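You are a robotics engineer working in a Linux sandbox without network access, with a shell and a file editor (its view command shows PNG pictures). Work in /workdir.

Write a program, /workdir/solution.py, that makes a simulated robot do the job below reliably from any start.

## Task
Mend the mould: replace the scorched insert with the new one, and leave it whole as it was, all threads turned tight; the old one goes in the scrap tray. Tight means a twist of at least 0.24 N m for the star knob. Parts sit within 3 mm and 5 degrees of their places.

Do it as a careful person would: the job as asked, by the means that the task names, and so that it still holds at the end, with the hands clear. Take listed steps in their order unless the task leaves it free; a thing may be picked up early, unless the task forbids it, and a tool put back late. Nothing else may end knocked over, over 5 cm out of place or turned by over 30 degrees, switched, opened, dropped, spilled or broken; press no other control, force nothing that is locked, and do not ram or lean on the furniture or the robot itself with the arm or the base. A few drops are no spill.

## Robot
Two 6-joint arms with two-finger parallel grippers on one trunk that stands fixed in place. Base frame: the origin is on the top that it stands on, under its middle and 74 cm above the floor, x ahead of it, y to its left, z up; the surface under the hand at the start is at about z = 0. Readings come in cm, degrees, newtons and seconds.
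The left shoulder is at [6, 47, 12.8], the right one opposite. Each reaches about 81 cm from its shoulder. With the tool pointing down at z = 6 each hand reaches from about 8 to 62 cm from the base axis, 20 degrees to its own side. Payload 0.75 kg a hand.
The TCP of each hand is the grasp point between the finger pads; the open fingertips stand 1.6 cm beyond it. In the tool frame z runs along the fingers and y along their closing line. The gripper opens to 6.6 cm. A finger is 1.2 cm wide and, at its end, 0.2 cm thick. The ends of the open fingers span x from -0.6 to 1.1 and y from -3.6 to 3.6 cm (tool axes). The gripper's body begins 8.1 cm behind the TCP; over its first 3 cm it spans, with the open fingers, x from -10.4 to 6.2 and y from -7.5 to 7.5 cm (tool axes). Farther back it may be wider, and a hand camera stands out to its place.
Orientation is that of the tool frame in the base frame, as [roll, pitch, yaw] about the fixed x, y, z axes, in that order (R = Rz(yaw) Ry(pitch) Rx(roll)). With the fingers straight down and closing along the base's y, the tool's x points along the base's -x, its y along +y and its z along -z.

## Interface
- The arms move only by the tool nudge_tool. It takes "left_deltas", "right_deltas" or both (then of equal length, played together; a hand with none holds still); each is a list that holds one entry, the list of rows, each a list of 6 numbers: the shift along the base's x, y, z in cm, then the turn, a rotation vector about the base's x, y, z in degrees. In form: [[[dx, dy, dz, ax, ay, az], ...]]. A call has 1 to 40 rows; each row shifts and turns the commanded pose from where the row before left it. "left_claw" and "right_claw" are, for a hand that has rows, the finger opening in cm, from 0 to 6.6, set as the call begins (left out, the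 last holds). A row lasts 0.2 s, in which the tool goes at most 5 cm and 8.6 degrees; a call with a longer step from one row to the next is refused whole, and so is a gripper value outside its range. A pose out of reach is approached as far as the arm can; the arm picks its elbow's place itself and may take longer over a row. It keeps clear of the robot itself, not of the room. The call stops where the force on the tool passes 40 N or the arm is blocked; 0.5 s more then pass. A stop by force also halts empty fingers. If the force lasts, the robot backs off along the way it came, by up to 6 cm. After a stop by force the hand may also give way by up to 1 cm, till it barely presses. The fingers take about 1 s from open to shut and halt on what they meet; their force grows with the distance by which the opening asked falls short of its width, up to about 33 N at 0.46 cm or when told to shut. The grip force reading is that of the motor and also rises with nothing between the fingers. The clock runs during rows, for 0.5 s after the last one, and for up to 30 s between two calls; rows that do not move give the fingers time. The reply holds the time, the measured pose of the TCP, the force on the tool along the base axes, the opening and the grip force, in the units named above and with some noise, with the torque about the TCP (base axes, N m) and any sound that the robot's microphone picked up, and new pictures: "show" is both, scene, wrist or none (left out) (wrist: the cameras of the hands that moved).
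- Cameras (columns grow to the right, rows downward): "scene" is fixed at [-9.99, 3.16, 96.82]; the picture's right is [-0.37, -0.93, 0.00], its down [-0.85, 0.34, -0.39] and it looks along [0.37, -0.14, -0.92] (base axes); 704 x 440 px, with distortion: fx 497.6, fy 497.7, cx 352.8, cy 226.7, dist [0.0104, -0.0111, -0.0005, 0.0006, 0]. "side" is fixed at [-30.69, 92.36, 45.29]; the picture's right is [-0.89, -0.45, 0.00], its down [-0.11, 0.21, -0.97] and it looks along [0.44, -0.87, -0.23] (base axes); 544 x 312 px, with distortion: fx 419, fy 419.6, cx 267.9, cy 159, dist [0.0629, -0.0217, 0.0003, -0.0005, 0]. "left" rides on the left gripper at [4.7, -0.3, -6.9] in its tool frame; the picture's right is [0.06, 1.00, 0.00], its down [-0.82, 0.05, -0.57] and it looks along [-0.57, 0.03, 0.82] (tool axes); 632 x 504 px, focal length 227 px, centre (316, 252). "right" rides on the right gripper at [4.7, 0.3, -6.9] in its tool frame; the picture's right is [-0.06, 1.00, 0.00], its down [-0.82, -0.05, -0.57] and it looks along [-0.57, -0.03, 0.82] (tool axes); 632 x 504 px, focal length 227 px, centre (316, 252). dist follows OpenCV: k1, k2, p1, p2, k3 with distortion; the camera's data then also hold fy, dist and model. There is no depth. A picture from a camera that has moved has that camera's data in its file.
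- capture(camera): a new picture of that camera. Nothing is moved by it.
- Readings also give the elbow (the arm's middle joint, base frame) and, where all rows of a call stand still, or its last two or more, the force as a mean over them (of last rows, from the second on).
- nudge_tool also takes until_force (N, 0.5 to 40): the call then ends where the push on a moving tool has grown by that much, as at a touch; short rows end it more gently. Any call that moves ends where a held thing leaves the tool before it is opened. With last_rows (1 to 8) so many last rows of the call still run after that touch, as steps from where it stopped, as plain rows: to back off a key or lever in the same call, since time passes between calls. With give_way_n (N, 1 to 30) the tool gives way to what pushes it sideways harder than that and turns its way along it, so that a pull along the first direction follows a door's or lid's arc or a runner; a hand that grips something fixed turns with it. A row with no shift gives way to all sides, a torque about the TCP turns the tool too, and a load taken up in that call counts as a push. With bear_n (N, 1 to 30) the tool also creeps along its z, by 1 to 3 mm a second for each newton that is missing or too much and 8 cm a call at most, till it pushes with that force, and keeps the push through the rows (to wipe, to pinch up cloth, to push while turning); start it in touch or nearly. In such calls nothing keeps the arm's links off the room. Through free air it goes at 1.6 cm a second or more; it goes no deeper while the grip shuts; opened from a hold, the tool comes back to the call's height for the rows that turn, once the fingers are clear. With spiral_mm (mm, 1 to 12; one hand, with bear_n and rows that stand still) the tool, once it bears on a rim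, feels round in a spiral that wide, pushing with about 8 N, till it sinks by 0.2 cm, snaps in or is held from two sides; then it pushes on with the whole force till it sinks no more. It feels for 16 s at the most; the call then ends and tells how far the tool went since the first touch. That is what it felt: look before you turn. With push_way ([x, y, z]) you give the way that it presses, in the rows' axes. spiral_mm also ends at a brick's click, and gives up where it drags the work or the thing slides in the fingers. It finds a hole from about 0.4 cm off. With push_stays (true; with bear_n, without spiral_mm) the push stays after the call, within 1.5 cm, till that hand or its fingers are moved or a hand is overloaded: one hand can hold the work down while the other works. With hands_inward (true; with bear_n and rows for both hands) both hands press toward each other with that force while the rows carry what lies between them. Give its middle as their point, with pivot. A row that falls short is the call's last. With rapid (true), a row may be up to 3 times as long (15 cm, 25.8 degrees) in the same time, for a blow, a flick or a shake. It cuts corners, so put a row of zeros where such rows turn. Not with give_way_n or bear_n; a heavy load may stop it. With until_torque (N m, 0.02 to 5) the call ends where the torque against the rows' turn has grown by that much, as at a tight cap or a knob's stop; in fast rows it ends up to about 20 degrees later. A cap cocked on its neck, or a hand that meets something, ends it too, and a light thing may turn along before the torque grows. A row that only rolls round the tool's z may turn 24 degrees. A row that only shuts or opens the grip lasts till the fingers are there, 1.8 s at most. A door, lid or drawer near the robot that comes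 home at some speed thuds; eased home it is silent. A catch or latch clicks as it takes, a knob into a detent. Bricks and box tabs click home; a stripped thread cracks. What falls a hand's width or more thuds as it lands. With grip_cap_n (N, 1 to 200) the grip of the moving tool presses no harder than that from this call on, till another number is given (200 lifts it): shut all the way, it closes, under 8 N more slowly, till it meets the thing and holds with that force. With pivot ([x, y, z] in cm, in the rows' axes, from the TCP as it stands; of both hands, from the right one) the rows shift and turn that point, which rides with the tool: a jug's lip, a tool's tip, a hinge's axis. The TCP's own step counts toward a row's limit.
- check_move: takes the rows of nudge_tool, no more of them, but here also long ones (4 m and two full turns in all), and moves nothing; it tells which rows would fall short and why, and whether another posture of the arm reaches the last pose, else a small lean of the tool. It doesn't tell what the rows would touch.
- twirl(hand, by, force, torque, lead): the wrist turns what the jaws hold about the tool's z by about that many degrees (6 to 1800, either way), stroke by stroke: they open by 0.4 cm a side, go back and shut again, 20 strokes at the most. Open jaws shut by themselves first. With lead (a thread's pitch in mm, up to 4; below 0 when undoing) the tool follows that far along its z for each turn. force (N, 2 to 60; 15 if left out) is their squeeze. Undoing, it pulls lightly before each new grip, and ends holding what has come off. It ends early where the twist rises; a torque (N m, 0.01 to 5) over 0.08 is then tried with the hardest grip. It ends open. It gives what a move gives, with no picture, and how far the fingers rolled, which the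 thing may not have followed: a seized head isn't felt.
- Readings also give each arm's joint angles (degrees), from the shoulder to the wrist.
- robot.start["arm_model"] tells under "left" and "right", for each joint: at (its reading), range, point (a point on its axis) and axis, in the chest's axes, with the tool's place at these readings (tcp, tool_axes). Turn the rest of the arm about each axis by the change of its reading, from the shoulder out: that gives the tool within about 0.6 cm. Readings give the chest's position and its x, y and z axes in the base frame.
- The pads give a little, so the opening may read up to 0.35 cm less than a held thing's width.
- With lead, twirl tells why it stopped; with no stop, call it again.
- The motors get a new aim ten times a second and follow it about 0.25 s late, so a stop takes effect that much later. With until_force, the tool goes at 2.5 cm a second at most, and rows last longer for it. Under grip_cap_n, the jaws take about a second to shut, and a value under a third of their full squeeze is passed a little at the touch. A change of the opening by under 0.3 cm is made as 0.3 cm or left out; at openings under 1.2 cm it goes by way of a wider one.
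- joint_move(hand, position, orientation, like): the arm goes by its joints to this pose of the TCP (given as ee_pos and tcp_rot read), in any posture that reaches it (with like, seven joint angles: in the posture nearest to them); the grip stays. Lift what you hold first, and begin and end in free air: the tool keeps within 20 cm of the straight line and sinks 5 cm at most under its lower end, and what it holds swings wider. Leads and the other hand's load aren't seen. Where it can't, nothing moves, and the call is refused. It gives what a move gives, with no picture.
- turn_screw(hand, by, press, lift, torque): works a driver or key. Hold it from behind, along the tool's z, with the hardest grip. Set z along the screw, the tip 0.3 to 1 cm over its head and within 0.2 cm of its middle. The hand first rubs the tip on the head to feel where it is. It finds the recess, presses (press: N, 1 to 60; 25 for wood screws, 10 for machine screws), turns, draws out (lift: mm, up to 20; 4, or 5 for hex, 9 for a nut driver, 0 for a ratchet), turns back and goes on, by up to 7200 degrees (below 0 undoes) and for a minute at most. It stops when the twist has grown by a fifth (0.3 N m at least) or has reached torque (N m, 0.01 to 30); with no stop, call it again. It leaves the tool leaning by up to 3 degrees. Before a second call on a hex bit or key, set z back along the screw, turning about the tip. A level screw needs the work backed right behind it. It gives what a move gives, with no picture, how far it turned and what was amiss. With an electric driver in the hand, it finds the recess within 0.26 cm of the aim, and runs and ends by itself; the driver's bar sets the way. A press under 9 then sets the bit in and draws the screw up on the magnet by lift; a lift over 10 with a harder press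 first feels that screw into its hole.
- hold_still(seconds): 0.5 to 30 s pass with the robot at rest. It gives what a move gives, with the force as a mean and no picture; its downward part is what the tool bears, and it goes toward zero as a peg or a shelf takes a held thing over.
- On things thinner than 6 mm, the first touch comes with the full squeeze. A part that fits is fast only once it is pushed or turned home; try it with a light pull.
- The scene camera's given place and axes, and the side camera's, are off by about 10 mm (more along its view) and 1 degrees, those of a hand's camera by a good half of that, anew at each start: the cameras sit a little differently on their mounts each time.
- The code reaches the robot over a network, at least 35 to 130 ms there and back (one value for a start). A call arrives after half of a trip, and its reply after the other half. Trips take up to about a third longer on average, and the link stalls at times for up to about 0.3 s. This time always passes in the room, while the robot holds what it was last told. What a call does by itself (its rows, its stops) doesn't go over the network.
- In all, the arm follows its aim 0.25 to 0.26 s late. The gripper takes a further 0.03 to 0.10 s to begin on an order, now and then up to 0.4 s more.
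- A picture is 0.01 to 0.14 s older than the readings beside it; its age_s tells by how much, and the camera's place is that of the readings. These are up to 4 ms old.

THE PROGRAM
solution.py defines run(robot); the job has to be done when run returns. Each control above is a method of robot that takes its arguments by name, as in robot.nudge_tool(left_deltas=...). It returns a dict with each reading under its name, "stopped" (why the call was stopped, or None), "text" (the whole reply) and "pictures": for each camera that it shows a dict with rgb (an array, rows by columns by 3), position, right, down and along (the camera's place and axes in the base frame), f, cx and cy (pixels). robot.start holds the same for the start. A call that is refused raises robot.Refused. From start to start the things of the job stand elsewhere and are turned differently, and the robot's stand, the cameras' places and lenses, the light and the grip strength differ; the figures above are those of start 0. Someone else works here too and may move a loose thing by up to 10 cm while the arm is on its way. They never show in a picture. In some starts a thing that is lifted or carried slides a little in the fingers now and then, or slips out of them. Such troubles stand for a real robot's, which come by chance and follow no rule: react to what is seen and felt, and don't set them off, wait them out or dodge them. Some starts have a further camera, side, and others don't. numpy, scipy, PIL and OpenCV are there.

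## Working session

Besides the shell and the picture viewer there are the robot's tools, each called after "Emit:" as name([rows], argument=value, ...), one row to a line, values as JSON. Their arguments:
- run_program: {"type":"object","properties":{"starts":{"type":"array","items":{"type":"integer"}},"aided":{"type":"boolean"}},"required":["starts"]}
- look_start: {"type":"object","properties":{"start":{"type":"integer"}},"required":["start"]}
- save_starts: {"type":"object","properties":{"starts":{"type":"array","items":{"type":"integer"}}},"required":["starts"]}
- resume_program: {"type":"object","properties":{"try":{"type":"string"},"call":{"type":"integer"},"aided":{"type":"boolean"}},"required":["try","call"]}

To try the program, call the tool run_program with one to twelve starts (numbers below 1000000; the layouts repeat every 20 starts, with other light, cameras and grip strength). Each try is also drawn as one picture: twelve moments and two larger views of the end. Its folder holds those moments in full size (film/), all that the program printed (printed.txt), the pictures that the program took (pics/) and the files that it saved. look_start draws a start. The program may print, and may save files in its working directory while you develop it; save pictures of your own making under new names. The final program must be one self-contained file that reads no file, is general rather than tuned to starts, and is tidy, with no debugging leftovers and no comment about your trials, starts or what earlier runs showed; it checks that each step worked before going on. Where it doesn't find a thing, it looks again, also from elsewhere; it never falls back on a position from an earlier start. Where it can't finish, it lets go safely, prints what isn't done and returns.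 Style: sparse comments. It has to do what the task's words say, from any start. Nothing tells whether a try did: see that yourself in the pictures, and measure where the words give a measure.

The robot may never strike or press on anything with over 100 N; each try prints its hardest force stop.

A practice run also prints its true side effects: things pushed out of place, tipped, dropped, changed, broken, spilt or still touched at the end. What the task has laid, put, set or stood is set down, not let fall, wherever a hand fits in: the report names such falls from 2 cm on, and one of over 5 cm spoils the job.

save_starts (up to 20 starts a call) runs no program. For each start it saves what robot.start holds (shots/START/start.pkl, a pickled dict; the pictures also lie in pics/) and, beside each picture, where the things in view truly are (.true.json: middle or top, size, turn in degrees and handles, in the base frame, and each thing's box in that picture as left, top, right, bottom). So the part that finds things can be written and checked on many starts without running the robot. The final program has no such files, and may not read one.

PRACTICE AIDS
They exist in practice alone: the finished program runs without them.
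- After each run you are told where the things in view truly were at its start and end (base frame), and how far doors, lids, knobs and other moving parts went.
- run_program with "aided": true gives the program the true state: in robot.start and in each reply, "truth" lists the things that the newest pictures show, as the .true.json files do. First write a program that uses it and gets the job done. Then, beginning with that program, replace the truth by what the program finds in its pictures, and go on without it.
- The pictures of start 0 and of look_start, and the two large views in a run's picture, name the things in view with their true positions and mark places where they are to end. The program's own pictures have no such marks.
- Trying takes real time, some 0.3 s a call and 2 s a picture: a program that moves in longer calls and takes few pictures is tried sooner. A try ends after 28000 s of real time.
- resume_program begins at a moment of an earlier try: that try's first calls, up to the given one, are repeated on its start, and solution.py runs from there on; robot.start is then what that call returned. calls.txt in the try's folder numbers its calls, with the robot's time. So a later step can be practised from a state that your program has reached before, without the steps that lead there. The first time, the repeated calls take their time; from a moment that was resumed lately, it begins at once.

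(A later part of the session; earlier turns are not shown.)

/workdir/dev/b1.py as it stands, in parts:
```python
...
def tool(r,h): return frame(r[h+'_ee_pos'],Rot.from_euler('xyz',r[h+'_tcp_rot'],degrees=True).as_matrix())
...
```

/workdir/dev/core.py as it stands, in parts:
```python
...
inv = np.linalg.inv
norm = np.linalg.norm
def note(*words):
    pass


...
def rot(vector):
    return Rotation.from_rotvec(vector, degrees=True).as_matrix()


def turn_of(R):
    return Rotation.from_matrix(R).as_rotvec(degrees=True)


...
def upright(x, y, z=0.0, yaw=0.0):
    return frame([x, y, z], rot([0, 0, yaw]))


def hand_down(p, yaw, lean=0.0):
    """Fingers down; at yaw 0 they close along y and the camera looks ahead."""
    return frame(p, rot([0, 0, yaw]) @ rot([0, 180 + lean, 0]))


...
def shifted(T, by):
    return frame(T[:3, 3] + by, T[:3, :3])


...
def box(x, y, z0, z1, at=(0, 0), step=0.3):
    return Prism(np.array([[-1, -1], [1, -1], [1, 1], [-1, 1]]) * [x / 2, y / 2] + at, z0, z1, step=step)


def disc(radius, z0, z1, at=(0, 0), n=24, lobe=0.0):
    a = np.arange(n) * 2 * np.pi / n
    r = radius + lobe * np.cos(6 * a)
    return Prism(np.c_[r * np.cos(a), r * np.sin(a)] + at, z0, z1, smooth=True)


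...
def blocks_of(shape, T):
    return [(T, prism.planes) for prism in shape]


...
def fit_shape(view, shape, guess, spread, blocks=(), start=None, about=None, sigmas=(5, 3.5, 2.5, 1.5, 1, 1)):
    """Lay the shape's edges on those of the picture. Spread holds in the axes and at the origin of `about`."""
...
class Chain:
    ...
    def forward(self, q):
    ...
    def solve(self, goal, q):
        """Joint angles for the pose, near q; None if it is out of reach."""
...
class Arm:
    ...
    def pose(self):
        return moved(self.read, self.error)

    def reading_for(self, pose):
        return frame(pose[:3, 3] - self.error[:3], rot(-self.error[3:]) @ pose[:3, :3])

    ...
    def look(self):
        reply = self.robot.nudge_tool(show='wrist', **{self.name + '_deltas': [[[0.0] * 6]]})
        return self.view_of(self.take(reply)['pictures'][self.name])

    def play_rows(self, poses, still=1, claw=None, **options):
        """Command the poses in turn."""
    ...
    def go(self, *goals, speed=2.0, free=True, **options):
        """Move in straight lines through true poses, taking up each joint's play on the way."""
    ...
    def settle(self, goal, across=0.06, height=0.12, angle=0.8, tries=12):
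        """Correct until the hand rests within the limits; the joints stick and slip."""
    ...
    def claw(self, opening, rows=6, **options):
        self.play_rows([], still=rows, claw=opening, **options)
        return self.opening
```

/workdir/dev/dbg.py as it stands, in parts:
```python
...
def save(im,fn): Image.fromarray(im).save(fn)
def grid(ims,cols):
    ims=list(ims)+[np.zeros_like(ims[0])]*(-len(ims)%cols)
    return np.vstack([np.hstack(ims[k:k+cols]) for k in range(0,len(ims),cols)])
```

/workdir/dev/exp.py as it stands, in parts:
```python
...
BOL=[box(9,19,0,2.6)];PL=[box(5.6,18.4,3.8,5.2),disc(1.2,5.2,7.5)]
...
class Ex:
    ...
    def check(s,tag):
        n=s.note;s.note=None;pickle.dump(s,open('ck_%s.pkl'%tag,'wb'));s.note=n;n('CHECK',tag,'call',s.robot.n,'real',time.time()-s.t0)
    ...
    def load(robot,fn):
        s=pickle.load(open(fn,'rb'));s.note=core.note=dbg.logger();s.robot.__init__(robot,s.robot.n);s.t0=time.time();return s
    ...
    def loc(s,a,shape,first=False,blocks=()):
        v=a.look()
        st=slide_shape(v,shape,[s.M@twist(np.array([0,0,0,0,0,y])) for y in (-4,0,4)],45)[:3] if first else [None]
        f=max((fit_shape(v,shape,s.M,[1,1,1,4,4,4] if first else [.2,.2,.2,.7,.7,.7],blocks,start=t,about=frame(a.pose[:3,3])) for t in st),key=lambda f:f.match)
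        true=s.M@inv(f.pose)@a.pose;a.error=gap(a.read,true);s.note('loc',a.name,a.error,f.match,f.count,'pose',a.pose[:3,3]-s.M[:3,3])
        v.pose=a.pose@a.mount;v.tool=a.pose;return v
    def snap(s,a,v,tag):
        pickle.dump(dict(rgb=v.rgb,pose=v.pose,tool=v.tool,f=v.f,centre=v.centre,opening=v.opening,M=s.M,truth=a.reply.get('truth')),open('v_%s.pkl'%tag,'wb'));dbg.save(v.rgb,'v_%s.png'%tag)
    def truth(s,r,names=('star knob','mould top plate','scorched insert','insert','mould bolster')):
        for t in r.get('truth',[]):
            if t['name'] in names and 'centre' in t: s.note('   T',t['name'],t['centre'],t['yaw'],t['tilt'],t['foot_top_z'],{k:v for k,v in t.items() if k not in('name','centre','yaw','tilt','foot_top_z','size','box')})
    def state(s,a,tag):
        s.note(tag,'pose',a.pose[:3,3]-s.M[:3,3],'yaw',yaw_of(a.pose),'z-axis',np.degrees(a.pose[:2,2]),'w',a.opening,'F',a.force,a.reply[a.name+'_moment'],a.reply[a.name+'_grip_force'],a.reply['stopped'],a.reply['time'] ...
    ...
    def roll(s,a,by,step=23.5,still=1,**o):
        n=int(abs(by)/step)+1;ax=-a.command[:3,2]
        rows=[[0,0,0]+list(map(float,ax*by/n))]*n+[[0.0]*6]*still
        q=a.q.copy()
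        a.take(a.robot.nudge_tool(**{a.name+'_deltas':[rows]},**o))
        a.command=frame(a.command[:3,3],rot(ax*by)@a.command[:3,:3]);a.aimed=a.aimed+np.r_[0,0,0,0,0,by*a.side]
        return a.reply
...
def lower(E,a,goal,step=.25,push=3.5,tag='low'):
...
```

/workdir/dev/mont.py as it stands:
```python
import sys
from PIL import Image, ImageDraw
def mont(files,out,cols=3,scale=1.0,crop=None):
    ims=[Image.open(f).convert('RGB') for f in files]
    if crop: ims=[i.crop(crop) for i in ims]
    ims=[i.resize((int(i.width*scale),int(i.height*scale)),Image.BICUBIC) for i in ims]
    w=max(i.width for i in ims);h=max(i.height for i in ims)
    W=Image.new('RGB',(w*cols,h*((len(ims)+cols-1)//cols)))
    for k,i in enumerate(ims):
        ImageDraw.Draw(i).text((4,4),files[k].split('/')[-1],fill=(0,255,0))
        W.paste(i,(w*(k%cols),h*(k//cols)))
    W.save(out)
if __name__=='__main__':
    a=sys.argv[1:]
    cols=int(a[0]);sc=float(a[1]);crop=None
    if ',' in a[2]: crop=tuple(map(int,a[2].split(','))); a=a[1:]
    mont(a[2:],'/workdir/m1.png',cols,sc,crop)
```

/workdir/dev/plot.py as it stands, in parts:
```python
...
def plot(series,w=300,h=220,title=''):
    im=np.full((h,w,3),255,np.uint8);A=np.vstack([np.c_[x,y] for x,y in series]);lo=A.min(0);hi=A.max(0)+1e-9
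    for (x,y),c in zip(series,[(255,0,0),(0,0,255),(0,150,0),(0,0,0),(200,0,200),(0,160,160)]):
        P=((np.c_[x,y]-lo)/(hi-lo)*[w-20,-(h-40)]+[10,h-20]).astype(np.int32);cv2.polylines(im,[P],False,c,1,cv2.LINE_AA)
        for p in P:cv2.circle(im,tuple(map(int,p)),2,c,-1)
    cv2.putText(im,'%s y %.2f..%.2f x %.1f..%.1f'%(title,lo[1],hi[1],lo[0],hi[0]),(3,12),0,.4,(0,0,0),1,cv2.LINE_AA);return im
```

```bash
cd /workdir; cat runs/005_start0/solution.py; cat dev/f1.py; cat dev/plot.py; ls runs/005_start0
```

```text
import numpy as np, pickle, os, sys
sys.path.insert(0,'/workdir/dev')
from kin import *
LOG=[]
def down(yaw,tx=0,ty=0):
    return (Rot.from_euler('z',yaw,degrees=True)*Rot.from_euler('xy',[tx,ty],degrees=True)*Rot.from_euler('xyz',[180,0,180],degrees=True)).as_matrix()
def run(robot):
    r=robot.start
    def pose(r,h): return np.array(r[h+'_ee_pos']), Rot.from_euler('xyz',r[h+'_tcp_rot'],degrees=True).as_matrix()
    cmd={h:pose(r,h) for h in ('left','right')}
    def go(h,p,R,still=2):
        p0,R0=cmd[h]; d=np.array(p)-p0; w=Rot.from_matrix(R@R0.T).as_rotvec(degrees=True)
        n=max(1,int(np.ceil(max(np.linalg.norm(d)/2.5,np.linalg.norm(w)/7))))
        r=robot.nudge_tool(**{h+'_deltas':[[list(map(float,np.r_[d,w]/n))]*n+[[0]*6]*still]})
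        cmd[h]=(np.array(p,float),R)
        return r
    for h,s in (('left',1),('right',-1)): go(h,[22,s*33,24],down(0))
    for h,s,p in (('left',1,[26,3,13]),('right',-1,[21,-12,13])):
        K=Kin(robot.start['arm_model'][h],np.array([0,0,12.8]))
        r=go(h,p,down(-s*50));q=np.array(r[h+'_joint angles'])[J];q0=K.ik(*cmd[h],q)
        amp=np.array([1,2,1.3,1.3,1.3,1.3])
        for t in list(np.arange(1,9)/8)+list(1-np.arange(1,17)/8)+list(-1+np.arange(1,17)/8)+[1]*4:
            qc=q0+amp*t;r=go(h,*K.fk(qc)[:2]);q=K.ik(*pose(r,h),qc)
            LOG.append((h,qc,q,np.array(r[h+'_joint angles'])[J],K.fk(q)[2],np.r_[r[h+'_mean force'],r[h+'_moment']]))
        go(h,[22,s*33,24],down(0))
    pickle.dump(LOG,open('log.pkl','wb'))
from b1 import *
import scipy.sparse as sp, scipy.sparse.linalg as spl
HE=pickle.load(open('b3.pkl','rb'))
def nominal(h):
    s=1 if h=='left' else -1
    return frame([4.7,-.3*s,-6.87],Rot.from_matrix(np.array([[.06*s,.998,0],[-.8165,.049*s,-.5753],[-.5742,.0345*s,.818]]).T).as_matrix())
def mount(h,x): N=nominal(h);return frame(N[:3,3]+x[:3],rot(x[3:])@N[:3,:3])
def px(p,k):
    x,y=p; x-=948*(k==1); return np.array([(x+.5)/1.5-.5,(y+.5)/1.5-.5+160])
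X=mount('right',np.array([-.85,-.17,.32,.39,0,.1]))
L0={'E1':(0,(349,62),(355,87),None),'E2':(0,(340,60),(120,121),None),'E3':(0,(353,100),(228,420),None),'E4':(0,(250,166),(126,247),None),'E5':(1,(1176,250),(1060,275),None),'E6':(0,(250,180),(175,271),None),'E7':(0,(157,297),(84,414),None),'E8':(1,(1105,405),(1015,353),None)}
Z={'E1':(1.55,1.65),'E2':(1.4,-1.5),'E3':(1.3,-5.2),'E4':(-2.0,-4.15),'E5':(-4.25,-4.9),'E6':(-1.5,-3.1),'E7':(-3.6,-5.5),'E8':(-5.55,-5.6)}
L=[]
for n,(k,a,b,_) in L0.items():
    E=[]
    for p,z in zip((a,b),Z[n]):
        r=X[:3,:3]@np.r_[(px(p,k)-[315.5,251.5])/227.1,1];P=X[:3,3]+r*(z-X[2,3])/r[2];E.append([P[0],-P[1]-[6.6,4][k]/2,P[2]])
    L.append(E)
L=np.array(L);print(L.reshape(-1,6))
cams=[]
for st in (0,2,5,9,14,17):
    d=pickle.load(open(f'../runs/003_start{st}/log.pkl','rb'))
    for h in ('left','right'):
        x=HE[st,h][:6].copy();x[1]-=4.7*np.radians(x[5]);x[2]=0;x[5]=0
        cams.append(dict(h=h,x=x,x0=x.copy(),sd=np.array([.03,.03,.5,.1,.1,.35]),ims=[(View(e['r']['pictures'][h]),e['r'][h+'_gripper_width']) for e in d['log'] if e['tag']=='finger' and e['h']==h]))
for st in range(40):
    s=pickle.load(open(f'../shots/{st}/start.pkl','rb'))
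    if st not in (0,2,5,9,14,17):
        for h in ('left','right'): cams.append(dict(h=h,x=np.zeros(6),x0=np.zeros(6),sd=np.array([.5,.5,.5,.35,.35,.35]),ims=[(View(s['pictures'][h]),6.6)]))
for c in cams:
    for v,w in c['ims']: v.feat=v.feat[...,:1].copy()
NS=np.array([4,14,20,8,8,8,10,8]);LI=np.repeat(np.arange(8),NS);FR=np.concatenate([(np.arange(n)+.5)/n for n in NS]);POL=np.array([1,-1,1,1,1,-1,-1,1])
def pts(L,w,df=0):
    P=L[LI,0]+(FR+df)[:,None]*(L[LI,1]-L[LI,0])+[0,w/2,0]
    return np.vstack([P*[1,-1,1],P])
def pr(c,v,w,x,L,df=0): return v.px(ap(inv(mount(c['h'],x)),pts(L,w,df)))
def meas(c,v,w,L,sig):
    uv=pr(c,v,w,c['x'],L);t=pr(c,v,w,c['x'],L,.01)-uv;t/=np.linalg.norm(t,axis=1)[:,None]
    n=np.c_[t[:,1],-t[:,0]]*np.r_[POL[LI],-POL[LI]][:,None]*np.tile(np.where(LI==3,1,1),2)[:,None]
    n*=np.tile(np.array([1,1,1,1,1,1,1,1])[LI],2)[:,None]
    d,g=v.profile(uv,n,int(2.5*sig+1));off,wt=peak(d,np.maximum(g if g.ndim==2 else g[...,0],0)*.5,sig)
    ok=(uv>4).all(1)&(uv<[627,499]).all(1)&np.tile(~((LI==1)&(FR>.3)&(w<3))&~((LI==5)&(w<5.5))&~((LI==3)&(w<5.5)&(FR<.5))&~((LI==3)&(w<3))&~((LI==0)&(w<3))&(LI!=6),2)
    return uv,n,off,wt*ok
def jx(c,v,w,L,uv,n): return np.array([((pr(c,v,w,c['x']+e*1e-3,L)-uv)*n).sum(1)*1e3 for e in np.eye(6)]).T
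def fitcam(c,L,sigs):
    for sig in sigs:
        M=[meas(c,v,w,L,sig) for v,w in c['ims']];J=np.vstack([jx(c,v,w,L,m[0],m[1]) for (v,w),m in zip(c['ims'],M)]);off=np.concatenate([m[2] for m in M]);wt=np.concatenate([m[3] for m in M]);dx=np.zeros(6);W=np.diag(c['sd']**-2)
        for _ in range(6):
            r=off-J@dx;ww=wt/(1+(r/(.5*sig))**2)/sig**2;dx=np.linalg.solve(J.T@(J*ww[:,None])+W,J.T@(ww*off)-W@(c['x']-c['x0']))
        c['x']=c['x']+dx
    c['q']=(wt*(abs(r)<1)).mean();c['rms']=np.sqrt((ww*r*r).sum()/ww.sum())
def search(c,L):
    v,w=c['ims'][0];g=cv2.GaussianBlur(v.feat,(0,0),2.5);uv,n,_,_=meas(c,v,w,L,1);best=-9
    for dx in np.arange(-1.4,1.5,.2):
      for dy in np.arange(-1.4,1.5,.2):
        for dz in np.arange(-1.2,1.3,.3):
            x=np.array([dx,dy,dz,0,0,0]);u=pr(c,v,w,x,L);a=np.clip((u+4*n).astype(int),0,[631,503]);b=np.clip((u-4*n).astype(int),0,[631,503])
            s=np.clip(g[a[:,1],a[:,0]]-g[b[:,1],b[:,0]],-.3,.3).mean()
            if s>best:best=s;c['x']=x
def ba(cs,L,sig):
    H=np.eye(48)*.5;b=np.zeros(48)
    for c in cs:
        A=np.diag(c['sd']**-2);ga=-A@(c['x']-c['x0']);B=np.zeros((48,6))
        for v,w in c['ims']:
            uv,n,off,wt=meas(c,v,w,L,sig);ww=wt/(1+(off/(.5*sig))**2)/sig**2;J=jx(c,v,w,L,uv,n)
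            G=np.array([((pr(c,v,w,c['x'],L+e.reshape(8,2,3)*1e-3)-uv)*n).sum(1)*1e3 for e in np.eye(48)]).T
            A+=J.T@(J*ww[:,None]);ga+=J.T@(ww*off);B+=G.T@(J*ww[:,None]);H+=G.T@(G*ww[:,None]);b+=G.T@(ww*off)
        H-=B@inv(A)@B.T;b-=B@inv(A)@ga;c['tmp']=A,B,ga
    for k,(i,j) in enumerate([(i,j) for i in range(8) for j in range(2)]):
        t=L[i,1]-L[i,0];t/=np.linalg.norm(t);H[3*k:3*k+3,3*k:3*k+3]+=np.outer(t,t)*1e4
    d=np.linalg.solve(H,b)
    for c in cs: A,B,ga=c['tmp'];c['x']=c['x']+inv(A)@(ga-B.T@d)
    return L+d.reshape(8,2,3)
if __name__=='__main__':
    c=cams[1];c['x']=np.array([-.85,-.17,.32,.39,0,.1]);v,w=c['ims'][0]
    for i in range(8):
        uv,n,off,wt=meas(c,v,w,L,2);m=np.tile(LI==i,2);a=(uv+3*n)[m].astype(int).clip(0,[631,503]);b=(uv-3*n)[m].astype(int).clip(0,[631,503])
        if (v.feat[a[:,1],a[:,0]]-v.feat[b[:,1],b[:,0]]).mean()<0:POL[i]*=-1
    print(POL)
    for s in (8,6,4,3,2,2):L=ba([c],L,s)
    for c in cams[:12]: search(c,L);fitcam(c,L,(8,6,4))
    for s in (6,4,4,3,3,2,2,1.5,1.5):L=ba(cams[:12],L,s)
    for c in cams[12:]: search(c,L)
    for c in cams: fitcam(c,L,(6,4,3,2,1.5,1))
    good=[c for c in cams if c['q']>.3];print(len(good),len(cams))
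    for s in (2,1.5,1,1,1,1):L=ba(good,L,s)
    for c in cams: fitcam(c,L,(3,2,1.5,1))
    print(repr(np.round(L.reshape(-1,6),3).tolist()))
    for c in cams[:12]:
        x=c['x'].copy();x0=c['x0'];c['x0']=np.zeros(6);c['sd']=np.array([.5,.5,.5,.35,.35,.35]);fitcam(c,L,(2,1,1));a=c['x'].copy();c['ims']=c['ims'][:1];fitcam(c,L,(2,1,1))
        print(c['h'],x0,a-x0,c['x']-a,'%.2f %.2f'%(c['q'],c['rms']))
    A=np.array([c['x'] for c in good]);print(A.mean(0),A.std(0),np.sort([c['q'] for c in cams]))
    pickle.dump((L,POL),open('f1.pkl','wb'))
    ims=[]
    for c in cams[12:18]:
        v,w=c['ims'][0];im=(255*(v.rgb/255.)**.6).astype('uint8')
        for u in pr(c,v,w,c['x'],L): cv2.circle(im,tuple(np.round(u*16).astype(int)),16,(0,255,0),-1,cv2.LINE_AA,4)
        ims.append(im[170:])
    Image.fromarray(np.vstack([np.hstack(ims[:3]),np.hstack(ims[3:])])).save('../m1.png')
import numpy as np,cv2
def plot(series,w=300,h=220,title=''):
    im=np.full((h,w,3),255,np.uint8);A=np.vstack([np.c_[x,y] for x,y in series]);lo=A.min(0);hi=A.max(0)+1e-9
    for (x,y),c in zip(series,[(255,0,0),(0,0,255),(0,150,0),(0,0,0),(200,0,200),(0,160,160)]):
        P=((np.c_[x,y]-lo)/(hi-lo)*[w-20,-(h-40)]+[10,h-20]).astype(np.int32);cv2.polylines(im,[P],False,c,1,cv2.LINE_AA)
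        for p in P:cv2.circle(im,tuple(map(int,p)),2,c,-1)
    cv2.putText(im,'%s y %.2f..%.2f x %.1f..%.1f'%(title,lo[1],hi[1],lo[0],hi[0]),(3,12),0,.4,(0,0,0),1,cv2.LINE_AA);return im
calls.txt
film
film.png
log.pkl
pics
printed.txt
solution.py
```

```bash
cd /workdir; python3 - <<'EOF'
import sys;sys.path.insert(0,'dev')
import pickle,numpy as np,dbg
from plot import plot
rows=[]
for st in (0,2):
  L=pickle.load(open(f'runs/005_start{st}/log.pkl','rb'))
  for h in ('left','right'):
    D=[l for l in L if l[0]==h];qc=np.array([l[1] for l in D]);q=np.array([l[2] for l in D])
    J=D[0][4]
    tau=np.array([l[4][:3].T@l[5][:3]*(180/np.pi/100)+l[4][3:].T@l[5][3:]*(1 if abs(l[4][3:]).max()>.5 else 180/np.pi) for l in D])
    if st==0 or h=='right':
      rows+= [plot([(qc[:,j]-qc[0,j],q[:,j]-qc[:,j])],300,200,f'lag{j}') for j in range(5)]
      rows+= [plot([(q[:,j]-qc[:,j],tau[:,j])],300,200,f'tau{j}') for j in range(5)]
dbg.save(dbg.grid(rows,5),'m1.png');print(J)
EOF
```

```text
[[-0.6   0.   -0.2  -0.31 -0.14  0.  ]
 [ 0.26  0.01 -0.46  0.13 -0.32 -0.  ]
 [ 0.   -0.65 -0.5   0.    0.   -0.  ]
 [ 0.   -0.92 -0.92  0.38 -0.92 -0.02]
 [ 0.    0.4   0.4   0.88  0.4   0.  ]
 [ 1.    0.   -0.   -0.29  0.01 -1.  ]]
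```

View /workdir/m1.png

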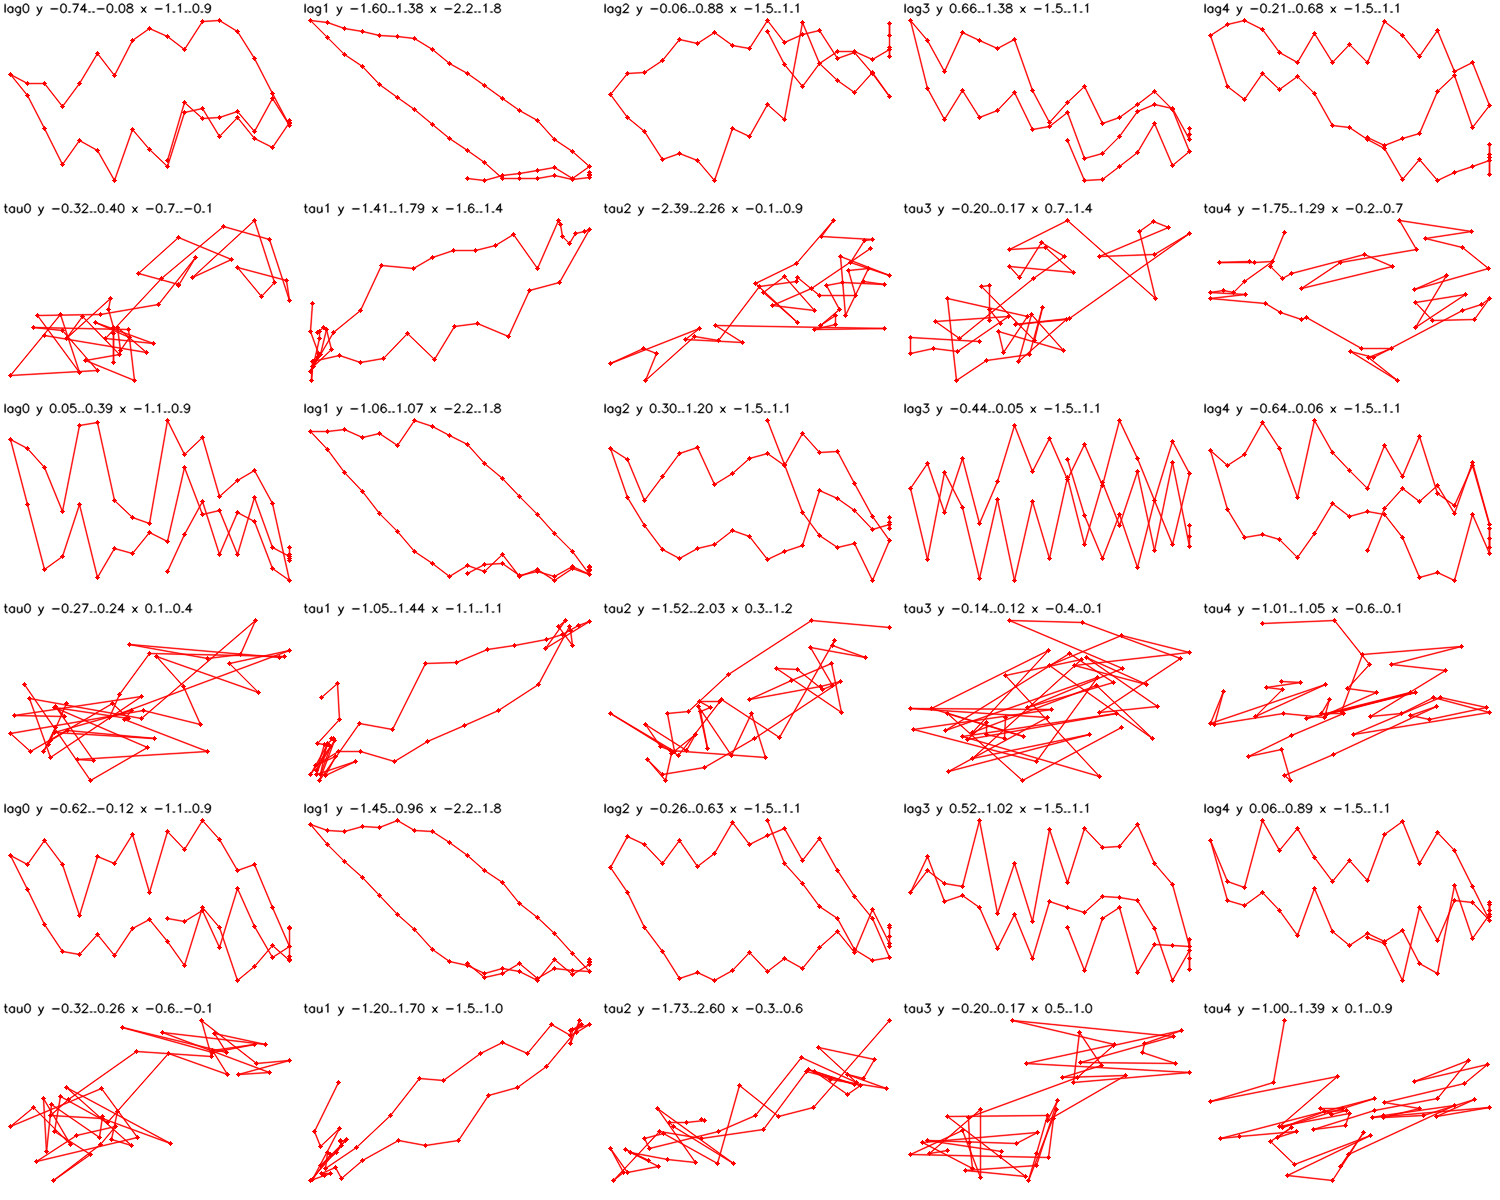

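```bash
cd /workdir; cat > solution.py <<'EOF'
import sys;sys.path.insert(0,'/workdir/dev')
from exp import *
PLATE=[box(5.6,18.4,0,1.4),disc(1.2,1.4,3.7),disc(.56,1.39,1.4,(0,7.4)),disc(.56,1.39,1.4,(0,-7.4))]
def run(robot):
    E=Ex.load(robot,'/workdir/runs/011_start0/ck_seated.pkl');E.M=upright(20.9,-1.25);M=E.M[:3,3]
    a=E.L;p=np.array([24.1,21.7,0])
    def T(n): E.truth(a.reply,[n])
    a.go(hand_down(p+[0,0,9],0));a.claw(4.5)
    v=a.look();f=fit_shape(v,PLATE,upright(*p),[.5,.5,.2,1,1,2]);E.note('plate',f.pose[:3,3],turn_of(f.pose[:3,:3]),f.match);p=np.r_[f.pose[:2,3],0]
    a.settle(hand_down(p+[0,0,5],0));a.settle(hand_down(p+[0,0,3.3],0))
    v=a.look();f=fit_shape(v,PLATE,f.pose,[.3,.3,.2,1,1,1]);E.note('plate',f.pose[:3,3],turn_of(f.pose[:3,:3]),f.match)
    a.claw(0,rows=1,grip_cap_n=200);E.state(a,'grip')
    H=inv(a.pose)@f.pose
    def inhand(v,H):
        f=fit_shape(v,PLATE,v.tool@H,[.3,.3,.3,3,3,3]);H=inv(v.tool)@f.pose;E.note('inhand',H[:3,3],turn_of(rot([0,180,0])@H[:3,:3]),f.match);return H
    a.go(hand_down(p+[0,0,7],0));v=a.look();E.snap(a,v,'p0');H=inhand(v,H);T('mould top plate');E.state(a,'lifted')
    a.go(hand_down(p+[0,0,12.5],0),hand_down(M+[0,0,12.5],0));v=a.look();H=inhand(v,H);T('mould top plate')
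    for k,off in enumerate([(0,0),(.15,0),(0,.2),(-.25,-.2),(0,0)]):
        for z in (7.5,6.6):
            a.settle(upright(M[0]+off[0],M[1]+off[1],z)@inv(H),.08,.15)
            v=E.loc(a,BOL,blocks=blocks_of(PLATE[:2],a.pose@H));H=inhand(v,H);T('mould top plate');T('mould bolster')
        E.snap(a,v,'p%da'%k)
        E.lower(a,upright(M[0]+off[0],M[1]+off[1],3.5)@inv(H),step=.3,push=7)
        v=E.loc(a,BOL,blocks=blocks_of(PLATE[:2],a.pose@H));H=inhand(v,H);T('mould top plate');T('mould bolster');E.snap(a,v,'p%db'%k)
        if k==4: break
        g=a.pose
        for dz in (1,2,3.5):
            a.go(shifted(g,[0,0,dz]));E.state(a,'out')
    a.claw(4.5);E.state(a,'open');a.go(hand_down(M+[0,0,13],0));E.loc(a,BOL+PL);T('mould top plate');T('mould bolster')
    E.check('plateon')
EOF
```

```text
(no output)
```

Emit:
resume_program(try="011_start0", call=460, aided=true)

```text
start 0: the program ran to its end; ended at 836 s after 103 calls; force stops 0; side effects: none; picture: runs/012_start0/film.png
truly, at the start (base frame, cm): insert middle [14.7, -15.0, 1.2], turned 101.0 degrees; mould top plate middle [21.0, -1.0, 5.6], turned -90.0 degrees; star knob middle [21.0, 6.4, 6.3], turned -90.0 degrees; star knob middle [21.0, -8.4, 6.3], turned -90.0 degrees; scrap tray top [25.6, -27.3, 0.4], turned -100.0 degrees; leaflet middle [46.4, -2.2, 13.3], turned -102.0 degrees; mould bolster middle [21.0, -1.0, 3.1], turned -90.0 degrees; stock jar middle [56.8, -44.0, 5.5], turned 130.0 degrees; stock jar middle [58.0, -54.0, 5.5], turned 90.0 degrees; scrap tray middle [25.6, -27.3, 1.4], turned -100.0 degrees
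truly, at the end (base frame, cm): insert middle [20.9, 3.2, 2.6], turned -90.0 degrees; insert middle [20.9, 0.4, 2.6], turned -90.0 degrees; insert middle [20.9, -2.4, 2.6], turned 90.0 degrees; insert middle [20.9, -5.2, 2.6], turned -90.0 degrees; mould top plate middle [21.0, -1.0, 5.6], turned -90.0 degrees; star knob middle [14.1, 20.1, 1.2], turned 82.0 degrees; star knob middle [15.0, 3.1, 1.4], turned 52.0 degrees; scorched insert middle [25.8, -27.0, 1.6], turned -90.0 degrees; scrap tray top [25.6, -27.3, 0.4], turned -100.0 degrees; mould bolster middle [20.9, -1.0, 3.1], turned -90.0 degrees; scrap tray middle [25.6, -27.3, 1.4], turned -100.0 degrees; leaflet middle [46.4, -2.2, 13.3], turned -102.0 degrees; stock jar middle [56.8, -44.0, 5.5], turned 130.0 degrees
```

```bash
cd /workdir; cat runs/012_start0/log.txt | grep -v ^settle | sed 's/ None / /; s/z-axis//; s/mould //; s/{}//' | cut -c1-112; grep -c ^settle runs/012_start0/log.txt;  cd runs/012_start0; python3 ../../dev/mont.py 2 1.0 v_p0a.png v_p0b.png
```

```text
plate [24.04 21.86 -0.04] [-0.06  0.19  0.05] 0.52
plate [24.06 21.84 -0.02] [-0.02  0.54 -0.06] 0.46
grip pose [ 3.11 23.1   3.14] yaw -0.09  [-0.04 -0.09] w 2.80 F [0.22 2.01 4.78] [-0.31, -0.05, 0.0] 32.90 727.5
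inhand [-0.07 -0.    3.15] [-0.54  0.42  0.  ] 0.52
   T top plate [24.0, 21.9, 5.6] -89.00 0 [3.7, 7.4] 
lifted pose [ 3.   23.26  6.9 ] yaw 0.11  [-0.14  0.32] w 2.80 F [  1.28  -0.89 -10.19] [-0.13, -0.12, -0.01] 32
inhand [-0.07 -0.    3.16] [-0.54  0.51 -0.02] 0.52
   T top plate [20.9, -1.1, 10.4] -90.00 1 [8.5, 12.4] 
loc left [-0.09  0.14  0.05 -0.61  1.07  1.69] 0.67 81 pose [-0.09 -0.09 10.7 ]
inhand [-0.07 -0.    3.16] [-0.5   0.62 -0.02] 0.51
   T top plate [20.9, -1.4, 9.4] -90.00 1 [7.4, 11.3] 
   T bolster [20.9, -1.2, 3.1] -90.00 0 [0.0, 6.1] 
loc left [-0.08  0.12  0.05 -0.67  1.04  1.72] 0.67 80 pose [-0.1  -0.08  9.81]
inhand [-0.07 -0.01  3.17] [-0.49  0.69 -0.02] 0.52
   T top plate [20.9, -1.4, 8.5] -90.00 1 [6.6, 10.3] 
   T bolster [20.9, -1.2, 3.1] -90.00 0 [0.0, 6.1] 
low 0.92 pose [ 0.01 -0.    9.72] yaw -0.06  [0.87 0.31] w 2.80 F [ 0.6  -1.91 -1.53] [0.13, 0.13, 0.03] 32.10 7
low 0.94 pose [-0.05 -0.05  9.39] yaw -0.07  [0.67 0.31] w 2.80 F [ 0.27 -0.96 -1.15] [0.2, -0.02, -0.03] 33.00 
low 1.19 pose [-0.13 -0.03  8.83] yaw 0.04  [0.56 0.72] w 2.80 F [-0.55  2.95 -2.79] [0.04, 0.09, 0.01] 33.00 74
low 2.87 pose [-0.06 -0.08  8.68] yaw 0.04  [0.96 0.52] w 2.80 F [ 2.42 -6.79 -4.4 ] [0.11, 0.12, -0.01] 32.40 7
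low 2.49 pose [-0.15 -0.07  8.35] yaw 0.13  [0.76 0.32] w 2.80 F [ 2.22 -8.9  -3.6 ] [0.16, 0.0, -0.02] 33.00 74
low 0.91 pose [-0.1  -0.04  8.16] yaw 0.03  [0.57 0.22] w 2.80 F [-0.03 -0.09 -1.51] [0.01, -0.02, 0.0] 33.30 74
low 0.62 pose [-0.09 -0.02  8.13] yaw 0.03  [0.57 0.32] w 2.80 F [-0.88  6.5   2.19] [-0.48, 0.05, -0.06] 33.20 
low 0.91 pose [-0.1   0.02  7.54] yaw 0.14  [0.96 0.52] w 2.80 F [ 0.78 -0.27 -1.26] [0.18, 0.06, -0.04] 32.80 7
low 0.90 pose [-0.09 -0.    7.12] yaw -0.36  [0.87 0.5 ] w 2.80 F [ 0.27 -0.44 -1.26] [0.16, -0.02, 0.0] 32.90 7
low 0.69 pose [-0.08  0.01  6.97] yaw -0.16  [0.87 0.41] w 2.80 F [0.47 0.   5.04] [-0.09, 0.1, -0.09] 33.20 754
low 0.38 pose [-0.07  0.01  6.97] yaw -0.06  [0.77 0.41] w 2.80 F [-2.2   9.34  3.07] [-0.49, -0.14, -0.15] 33.1
low 0.08 pose [-0.07  0.01  6.97] yaw -0.07  [0.67 0.41] w 2.80 F [-2.49 12.96  6.26] [-0.42, -0.09, -0.15] 33.5
loc left [-0.14  0.1   0.06 -0.7   0.61  1.83] 0.44 154 pose [-0.13 -0.01  6.97]
inhand [-0.06 -0.    3.15] [-0.81  0.95 -0.02] 0.45
   T top plate [20.9, -1.3, 5.6] -90.00 0 [3.8, 7.5] 
   T bolster [20.9, -1.3, 3.1] -90.00 0 [0.0, 6.1] 
out pose [-0.1  -0.1   7.93] yaw 0.36  [0.99 0.9 ] w 2.80 F [ 1.  -0.1 -7.3] [0.05, -0.06, -0.11] 33.40 758.60
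out pose [-0.18 -0.05  9.03] yaw 0.05  [1.   0.09] w 2.80 F [ 0.8 -2.4 -9.7] [-0.13, -0.12, -0.02] 32.60 759.60
out pose [-0.21  0.13 10.53] yaw 0.05  [0.8  0.49] w 2.80 F [ 0.6 -1.5 -8.7] [-0.2, -0.02, 0.01] 33.30 760.70
loc left [-0.17  0.13  0.08 -0.61  0.67  1.66] 0.68 83 pose [ 0.03  0.01 10.73]
inhand [-0.05  0.02  3.16] [-0.49  1.06 -0.18] 0.51
   T top plate [21.0, -1.3, 9.4] -90.00 1 [7.4, 11.3] 
   T bolster [20.9, -1.3, 3.1] -90.00 0 [0.0, 6.1] 
loc left [-0.14  0.14  0.07 -0.61  0.61  1.69] 0.67 81 pose [ 0.05 -0.02  9.7 ]
inhand [-0.05  0.01  3.17] [-0.39  1.17 -0.16] 0.52
   T top plate [21.1, -1.3, 8.3] -90.00 1 [6.4, 10.3] 
   T bolster [20.9, -1.3, 3.1] -90.00 0 [0.0, 6.1] 
low 2.58 pose [ 0.1  -0.02  9.44] yaw 0.12  [1.3  0.39] w 2.80 F [ 3.24 -9.64 -3.29] [0.19, 0.03, -0.01] 33.00 7
low 0.85 pose [0.03 0.02 9.06] yaw 0.11  [1.2  0.29] w 2.80 F [ 0.28 -1.13 -1.48] [0.16, -0.02, -0.02] 32.90 769
low 0.83 pose [ 0.04 -0.06  8.73] yaw 0.11  [1.2  0.29] w 2.80 F [ 0.4  -0.69 -1.48] [0.2, 0.0, -0.04] 32.70 770
low 0.87 pose [ 0.01 -0.05  8.31] yaw 0.52  [1.09 0.6 ] w 2.80 F [0.25 0.66 1.15] [-0.24, 0.09, -0.02] 32.90 771
low 2.34 pose [ 0.03 -0.04  8.21] yaw 0.32  [1.2  0.39] w 2.80 F [ 2.79 -9.38 -0.59] [0.05, 0.12, 0.03] 32.10 77
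low 0.45 pose [ 0.06 -0.04  8.19] yaw 0.01  [1.3  0.08] w 2.80 F [ 0.85 -4.05 13.  ] [0.25, 0.09, 0.01] 33.20 77
loc left [-0.15  0.1   0.08 -0.69  0.63  1.72] 0.66 79 pose [ 0.05 -0.07  8.2 ]
inhand [0.   0.01 3.15] [-0.57  2.58  0.18] 0.49
   T top plate [21.1, -1.4, 6.9] -90.00 1 [5.0, 8.8] 
   T bolster [20.9, -1.3, 3.1] -90.00 0 [0.0, 6.1] 
out pose [0.01 0.04 8.99] yaw 0.05  [1.18 0.4 ] w 2.80 F [ 0.4 -1.  -9.9] [-0.19, -0.04, 0.03] 33.00 776.10
out pose [ 0.09 -0.07 10.3 ] yaw -0.27  [ 1.29 -0.21] w 2.80 F [ 1.3 -4.9 -7.7] [0.08, -0.04, 0.01] 33.10 777.20
out pose [ 0.03 -0.04 11.79] yaw 0.24  [1.18 0.21] w 2.80 F [ 0.3 -2.1 -8. ] [-0.1, 0.01, -0.04] 32.40 778.40
loc left [-0.15  0.12  0.05 -0.63  0.61  1.7 ] 0.67 83 pose [-0.14  0.15 10.7 ]
inhand [-0.   -0.01  3.14] [-0.48  2.42  0.19] 0.51
   T top plate [20.9, -1.1, 9.4] -90.00 1 [7.5, 11.2] 
   T bolster [20.9, -1.3, 3.1] -90.00 0 [0.0, 6.1] 
loc left [-0.16  0.11  0.05 -0.68  0.63  1.75] 0.44 160 pose [-0.19  0.19  9.56]
inhand [ 0.   -0.01  3.14] [-0.4   2.52  0.21] 0.51
   T top plate [20.9, -1.1, 8.2] -90.00 0 [6.3, 10.1] 
   T bolster [20.9, -1.3, 3.1] -90.00 0 [0.0, 6.1] 
low 1.10 pose [-0.18  0.15  9.04] yaw -0.08  [2.39 0.8 ] w 2.80 F [-1.57  4.27 -3.34] [-0.07, -0.03, 0.01] 33.10
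low 3.55 pose [-0.21  0.19  8.56] yaw -0.10  [2.49 0.4 ] w 2.80 F [  3.58 -15.43  -5.28] [0.16, 0.02, 0.04] 33.5
low 1.20 pose [-0.19  0.21  8.22] yaw -0.61  [2.49 0.17] w 2.80 F [ 0.99 -3.74  0.58] [-0.21, 0.09, 0.05] 33.00 
low 1.10 pose [-0.06  0.13  8.12] yaw 0.08  [2.58 0.01] w 2.80 F [-1.31  0.42 -0.04] [0.23, 0.08, 0.02] 33.10 78
low 0.65 pose [-0.11  0.11  8.08] yaw -0.31  [ 2.79 -0.01] w 2.80 F [ 0.71 -3.85  1.71] [0.3, 0.12, 0.05] 33.30 
low 0.33 pose [-0.16  0.11  8.1 ] yaw -0.31  [2.69 0.09] w 2.80 F [-1.01  2.73  0.75] [-0.63, -0.14, 0.01] 32.80
low 0.60 pose [-0.2   0.07  7.53] yaw -0.40  [2.39 0.38] w 2.80 F [ 0.24 -4.76  0.9 ] [-0.12, -0.02, -0.11] 32.7
low 2.50 pose [-0.2   0.09  7.25] yaw -0.41  [2.39 0.18] w 2.80 F [  3.37 -18.12  -2.21] [0.11, 0.0, -0.01] 32.7
low 0.50 pose [-0.19  0.1   6.99] yaw -0.32  [ 2.49 -0.01] w 2.80 F [  0.54 -10.91   0.03] [-0.13, -0.08, -0.04]
low 0.19 pose [-0.18  0.1   6.96] yaw -0.12  [ 2.49 -0.  ] w 2.80 F [ 0.06 -9.02  0.94] [0.08, 0.1, -0.09] 32.80
low -0.09 pose [-0.16  0.1   6.94] yaw -0.12  [ 2.59 -0.  ] w 2.80 F [  0.72 -13.11  11.03] [0.14, 0.17, 0.02] 3
loc left [-0.15  0.11  0.06 -0.7   0.56  1.8 ] 0.43 154 pose [-0.15  0.1   6.95]
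inhand [-0.   -0.02  3.13] [-0.24  2.48  0.31] 0.44
   T top plate [20.9, -1.2, 5.6] -90.00 0 [3.8, 7.5] 
   T bolster [20.9, -1.2, 3.1] -90.00 0 [0.0, 6.1] 
out pose [-0.15  0.29  7.66] yaw -0.02  [2.45 0.89] w 2.80 F [  1.3 -14.3 -10.6] [0.01, 0.05, 0.09] 33.60 799.10
out pose [-0.1   0.41  8.76] yaw 0.08  [2.75 0.9 ] w 2.80 F [  1.7  -5.9 -11. ] [-0.16, -0.04, -0.03] 32.70 800.
out pose [-0.03  0.35 10.6 ] yaw -0.04  [2.75 0.29] w 2.80 F [ 0.5 -1.9 -9.7] [-0.15, -0.11, 0.02] 33.00 801.10
loc left [-0.14 -0.02  0.08 -1.06  0.71  1.64] 0.44 160 pose [-0.33 -0.35 10.75]
inhand [-0.    0.    3.19] [-0.09  2.54  0.15] 0.51
   T top plate [20.7, -1.5, 9.4] -90.00 1 [7.4, 11.3] 
   T bolster [20.9, -1.0, 3.1] -90.00 0 [0.0, 6.1] 
loc left [-0.13 -0.03  0.07 -1.09  0.7   1.59] 0.44 158 pose [-0.39 -0.23  9.89]
inhand [-0.    0.01  3.19] [-0.1   2.58  0.15] 0.50
   T top plate [20.6, -1.4, 8.5] -90.00 1 [6.5, 10.5] 
   T bolster [20.9, -1.0, 3.1] -90.00 0 [0.0, 6.1] 
low 3.55 pose [-0.35 -0.27  9.69] yaw -0.27  [ 2.71 -0.52] w 2.80 F [  3.86 -13.17  -4.47] [0.11, 0.12, 0.0] 32.
low 1.29 pose [-0.4  -0.12  9.44] yaw -0.24  [2.52 0.18] w 2.80 F [-2.26  8.22 -5.36] [-0.08, 0.01, -0.02] 33.50
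low 0.73 pose [-0.35 -0.34  9.33] yaw -0.27  [ 2.71 -0.42] w 2.80 F [ 0.22 -0.81  2.46] [-0.15, 0.07, -0.02] 33.
loc left [-0.15 -0.03  0.06 -1.11  0.67  1.61] 0.43 158 pose [-0.37 -0.34  9.32]
inhand [0.   0.01 3.18] [-0.4   2.64  0.11] 0.52
   T top plate [20.7, -1.5, 7.9] -90.00 0 [6.1, 9.8] 
   T bolster [20.9, -1.0, 3.1] -90.00 0 [0.0, 6.1] 
out pose [-0.4  -0.16 10.16] yaw -0.43  [ 2.75 -0.15] w 2.80 F [-0.7 -2.2 -9.2] [-0.16, 0.0, 0.03] 32.70 815.10
out pose [-0.31 -0.44 11.49] yaw -0.35  [ 2.84 -0.54] w 2.80 F [-0.3 -0.3 -9.2] [-0.15, -0.06, -0.02] 32.50 816.
out pose [-0.38 -0.4  12.77] yaw -0.25  [ 2.74 -0.54] w 2.80 F [ 0.7 -1.5 -9.8] [-0.13, -0.12, 0.02] 33.60 817.1
loc left [-0.16 -0.02  0.08 -1.08  0.7   1.6 ] 0.66 83 pose [-0.12 -0.01 10.63]
inhand [-0.    0.    3.18] [-0.41  2.52  0.11] 0.49
   T top plate [20.9, -1.1, 9.2] -90.00 1 [7.3, 11.2] 
   T bolster [20.9, -1.0, 3.1] -90.00 0 [0.0, 6.1] 
loc left [-0.15 -0.04  0.06 -1.13  0.66  1.68] 0.43 160 pose [-0.18 -0.06  9.67]
inhand [0.   0.   3.18] [-0.4   2.65  0.11] 0.51
   T top plate [20.9, -1.2, 8.3] -90.00 1 [6.3, 10.2] 
   T bolster [20.9, -1.0, 3.1] -90.00 0 [0.0, 6.1] 
low 0.98 pose [-0.16 -0.    9.3 ] yaw -0.03  [2.66 0.65] w 2.80 F [ 0.43 -0.16 -1.77] [0.07, 0.11, 0.03] 33.20 8
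low 0.90 pose [-0.14 -0.09  9.08] yaw -0.03  [2.76 0.55] w 2.80 F [ 0.47 -0.32 -1.55] [0.17, 0.08, 0.02] 32.90 8
low 3.43 pose [-0.18 -0.    8.6 ] yaw -0.54  [2.67 0.43] w 2.80 F [  3.3  -12.08  -4.62] [0.16, 0.11, 0.05] 33.1
low 1.01 pose [-0.15  0.01  8.27] yaw -0.25  [2.56 0.24] w 2.80 F [-1.06  2.41 -1.28] [-0.3, -0.06, -0.07] 33.00
low 0.84 pose [-0.13  0.06  8.1 ] yaw -0.05  [2.56 0.35] w 2.80 F [0.03 2.78 6.46] [-0.21, 0.13, -0.09] 32.80 82
loc left [-0.15 -0.04  0.06 -1.12  0.56  1.73] 0.43 156 pose [-0.12  0.07  8.09]
inhand [ 0.01 -0.02  3.18] [-1.17  2.88 -0.15] 0.51
   T top plate [20.9, -1.1, 6.7] -90.00 0 [4.9, 8.6] 
   T bolster [20.9, -1.0, 3.1] -90.00 0 [0.0, 6.1] 
open pose [-0.1   0.08  8.04] yaw 0.21  [2.75 0.38] w 4.48 F [-0.59  2.47 -1.15] [-0.13, 0.02, 0.0] 0.10 833.70
loc left [-0.24 -0.06  0.05 -0.91  0.23  1.54] 0.51 320 pose [ 0.05 -0.06 13.96]
   T top plate [21.0, -1.0, 5.6] -90.00 0 [3.8, 7.5] 
   T bolster [20.9, -1.0, 3.1] -90.00 0 [0.0, 6.1] 
CHECK plateon call 563 real 121.10
39
```

View /workdir/m1.png

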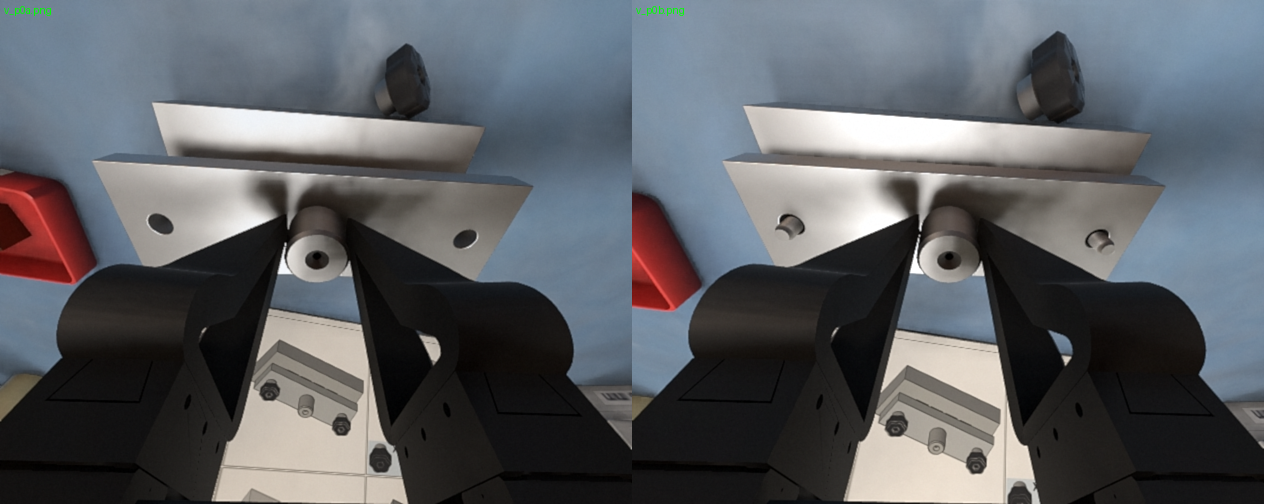

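```bash
cd /workdir; cat > solution.py <<'EOF'
import sys;sys.path.insert(0,'/workdir/dev')
from exp import *
def run(robot):
    E=Ex.load(robot,'/workdir/runs/012_start0/ck_plateon.pkl');E.M=upright(20.93,-1.0);M=E.M[:3,3]
    a=E.L;p=np.array([14.1,20.1,0])
    def T(n='star knob'):
        for t in a.reply['truth']:
            if t['name']==n and norm(np.array(t['centre'][:2])-a.pose[:2,3])<3: E.note('   T',t['centre'],t['yaw'],t['tilt'],t['foot_top_z'])
    E.loc(a,BOL+PL)
    a.go(hand_down(p+[0,0,12],-8));a.go(hand_down(p+[0,0,5],-8));E.snap(a,a.look(),'k0')
    a.settle(hand_down(p+[0,0,2.35],-8));E.snap(a,a.look(),'k1')
    a.claw(0,rows=1,grip_cap_n=20);E.state(a,'grip');E.snap(a,a.look(),'k2')
    k=M+[0,7.4,0]
    a.go(hand_down(p+[0,0,11.5],-8),hand_down(k+[0,0,11],60));E.snap(a,E.loc(a,BOL+PL),'k3');T()
    rng=np.random.default_rng(0)
    goal=hand_down(k+[0,0,9.2],60);q0=a.chain.solve(a.reading_for(goal),a.q)-(a.lag_up+a.lag_down)/2
    off=np.array([.8,-3.5,-1.2,.8,1,1])*np.array([1,1,1,1,1,1])
    for mode,fr in (('fast',[0]),('slow',[.5,.25,.1,.04,0]),('lin',np.arange(9,-1,-1)/10)):
        for i in range(7):
            d=rng.uniform(-.15,.15,6)*(i>1)
            a.play_rows([a.chain.forward(q0+off)[0]],still=0)
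            a.play_rows([a.chain.forward(q0+d+off*f)[0] for f in fr],still=1)
            E.note(mode,a.q-q0-d,d)
    a.aimed=q0+d
    a.settle(hand_down(k+[0,0,9.0],60));E.snap(a,E.loc(a,BOL+PL),'k4');T()
    a.settle(hand_down(k+[0,0,8.8],60))
    E.check('knobover')
    for i in range(8):
        a.play_rows([shifted(a.command,[0,0,-.25])],still=2);E.state(a,'down')
        if a.force[2]>6: break
    E.snap(a,a.look(),'k5');T()
    for i in range(11):
        if i: a.claw(0,rows=1,grip_cap_n=20)
        if i<8: E.roll(a,-240,still=2);E.state(a,'turned')
        else:
            for j in range(20):
                E.roll(a,-12,still=2);E.state(a,'t%d'%j)
                if abs(a.reply['left_moment'][2])>.4: break
            if j<19: a.look();T();break
        if i<3: a.look();T()
        a.claw(4.4,rows=1);E.roll(a,240)
        a.play_rows([shifted(a.command,[0,0,-0.083])],still=0);a.look();T()
    a.claw(4.4);E.state(a,'open');a.look();T();E.truth(a.reply,['mould bolster'])
    E.check('tight')
EOF
```

```text
(no output)
```

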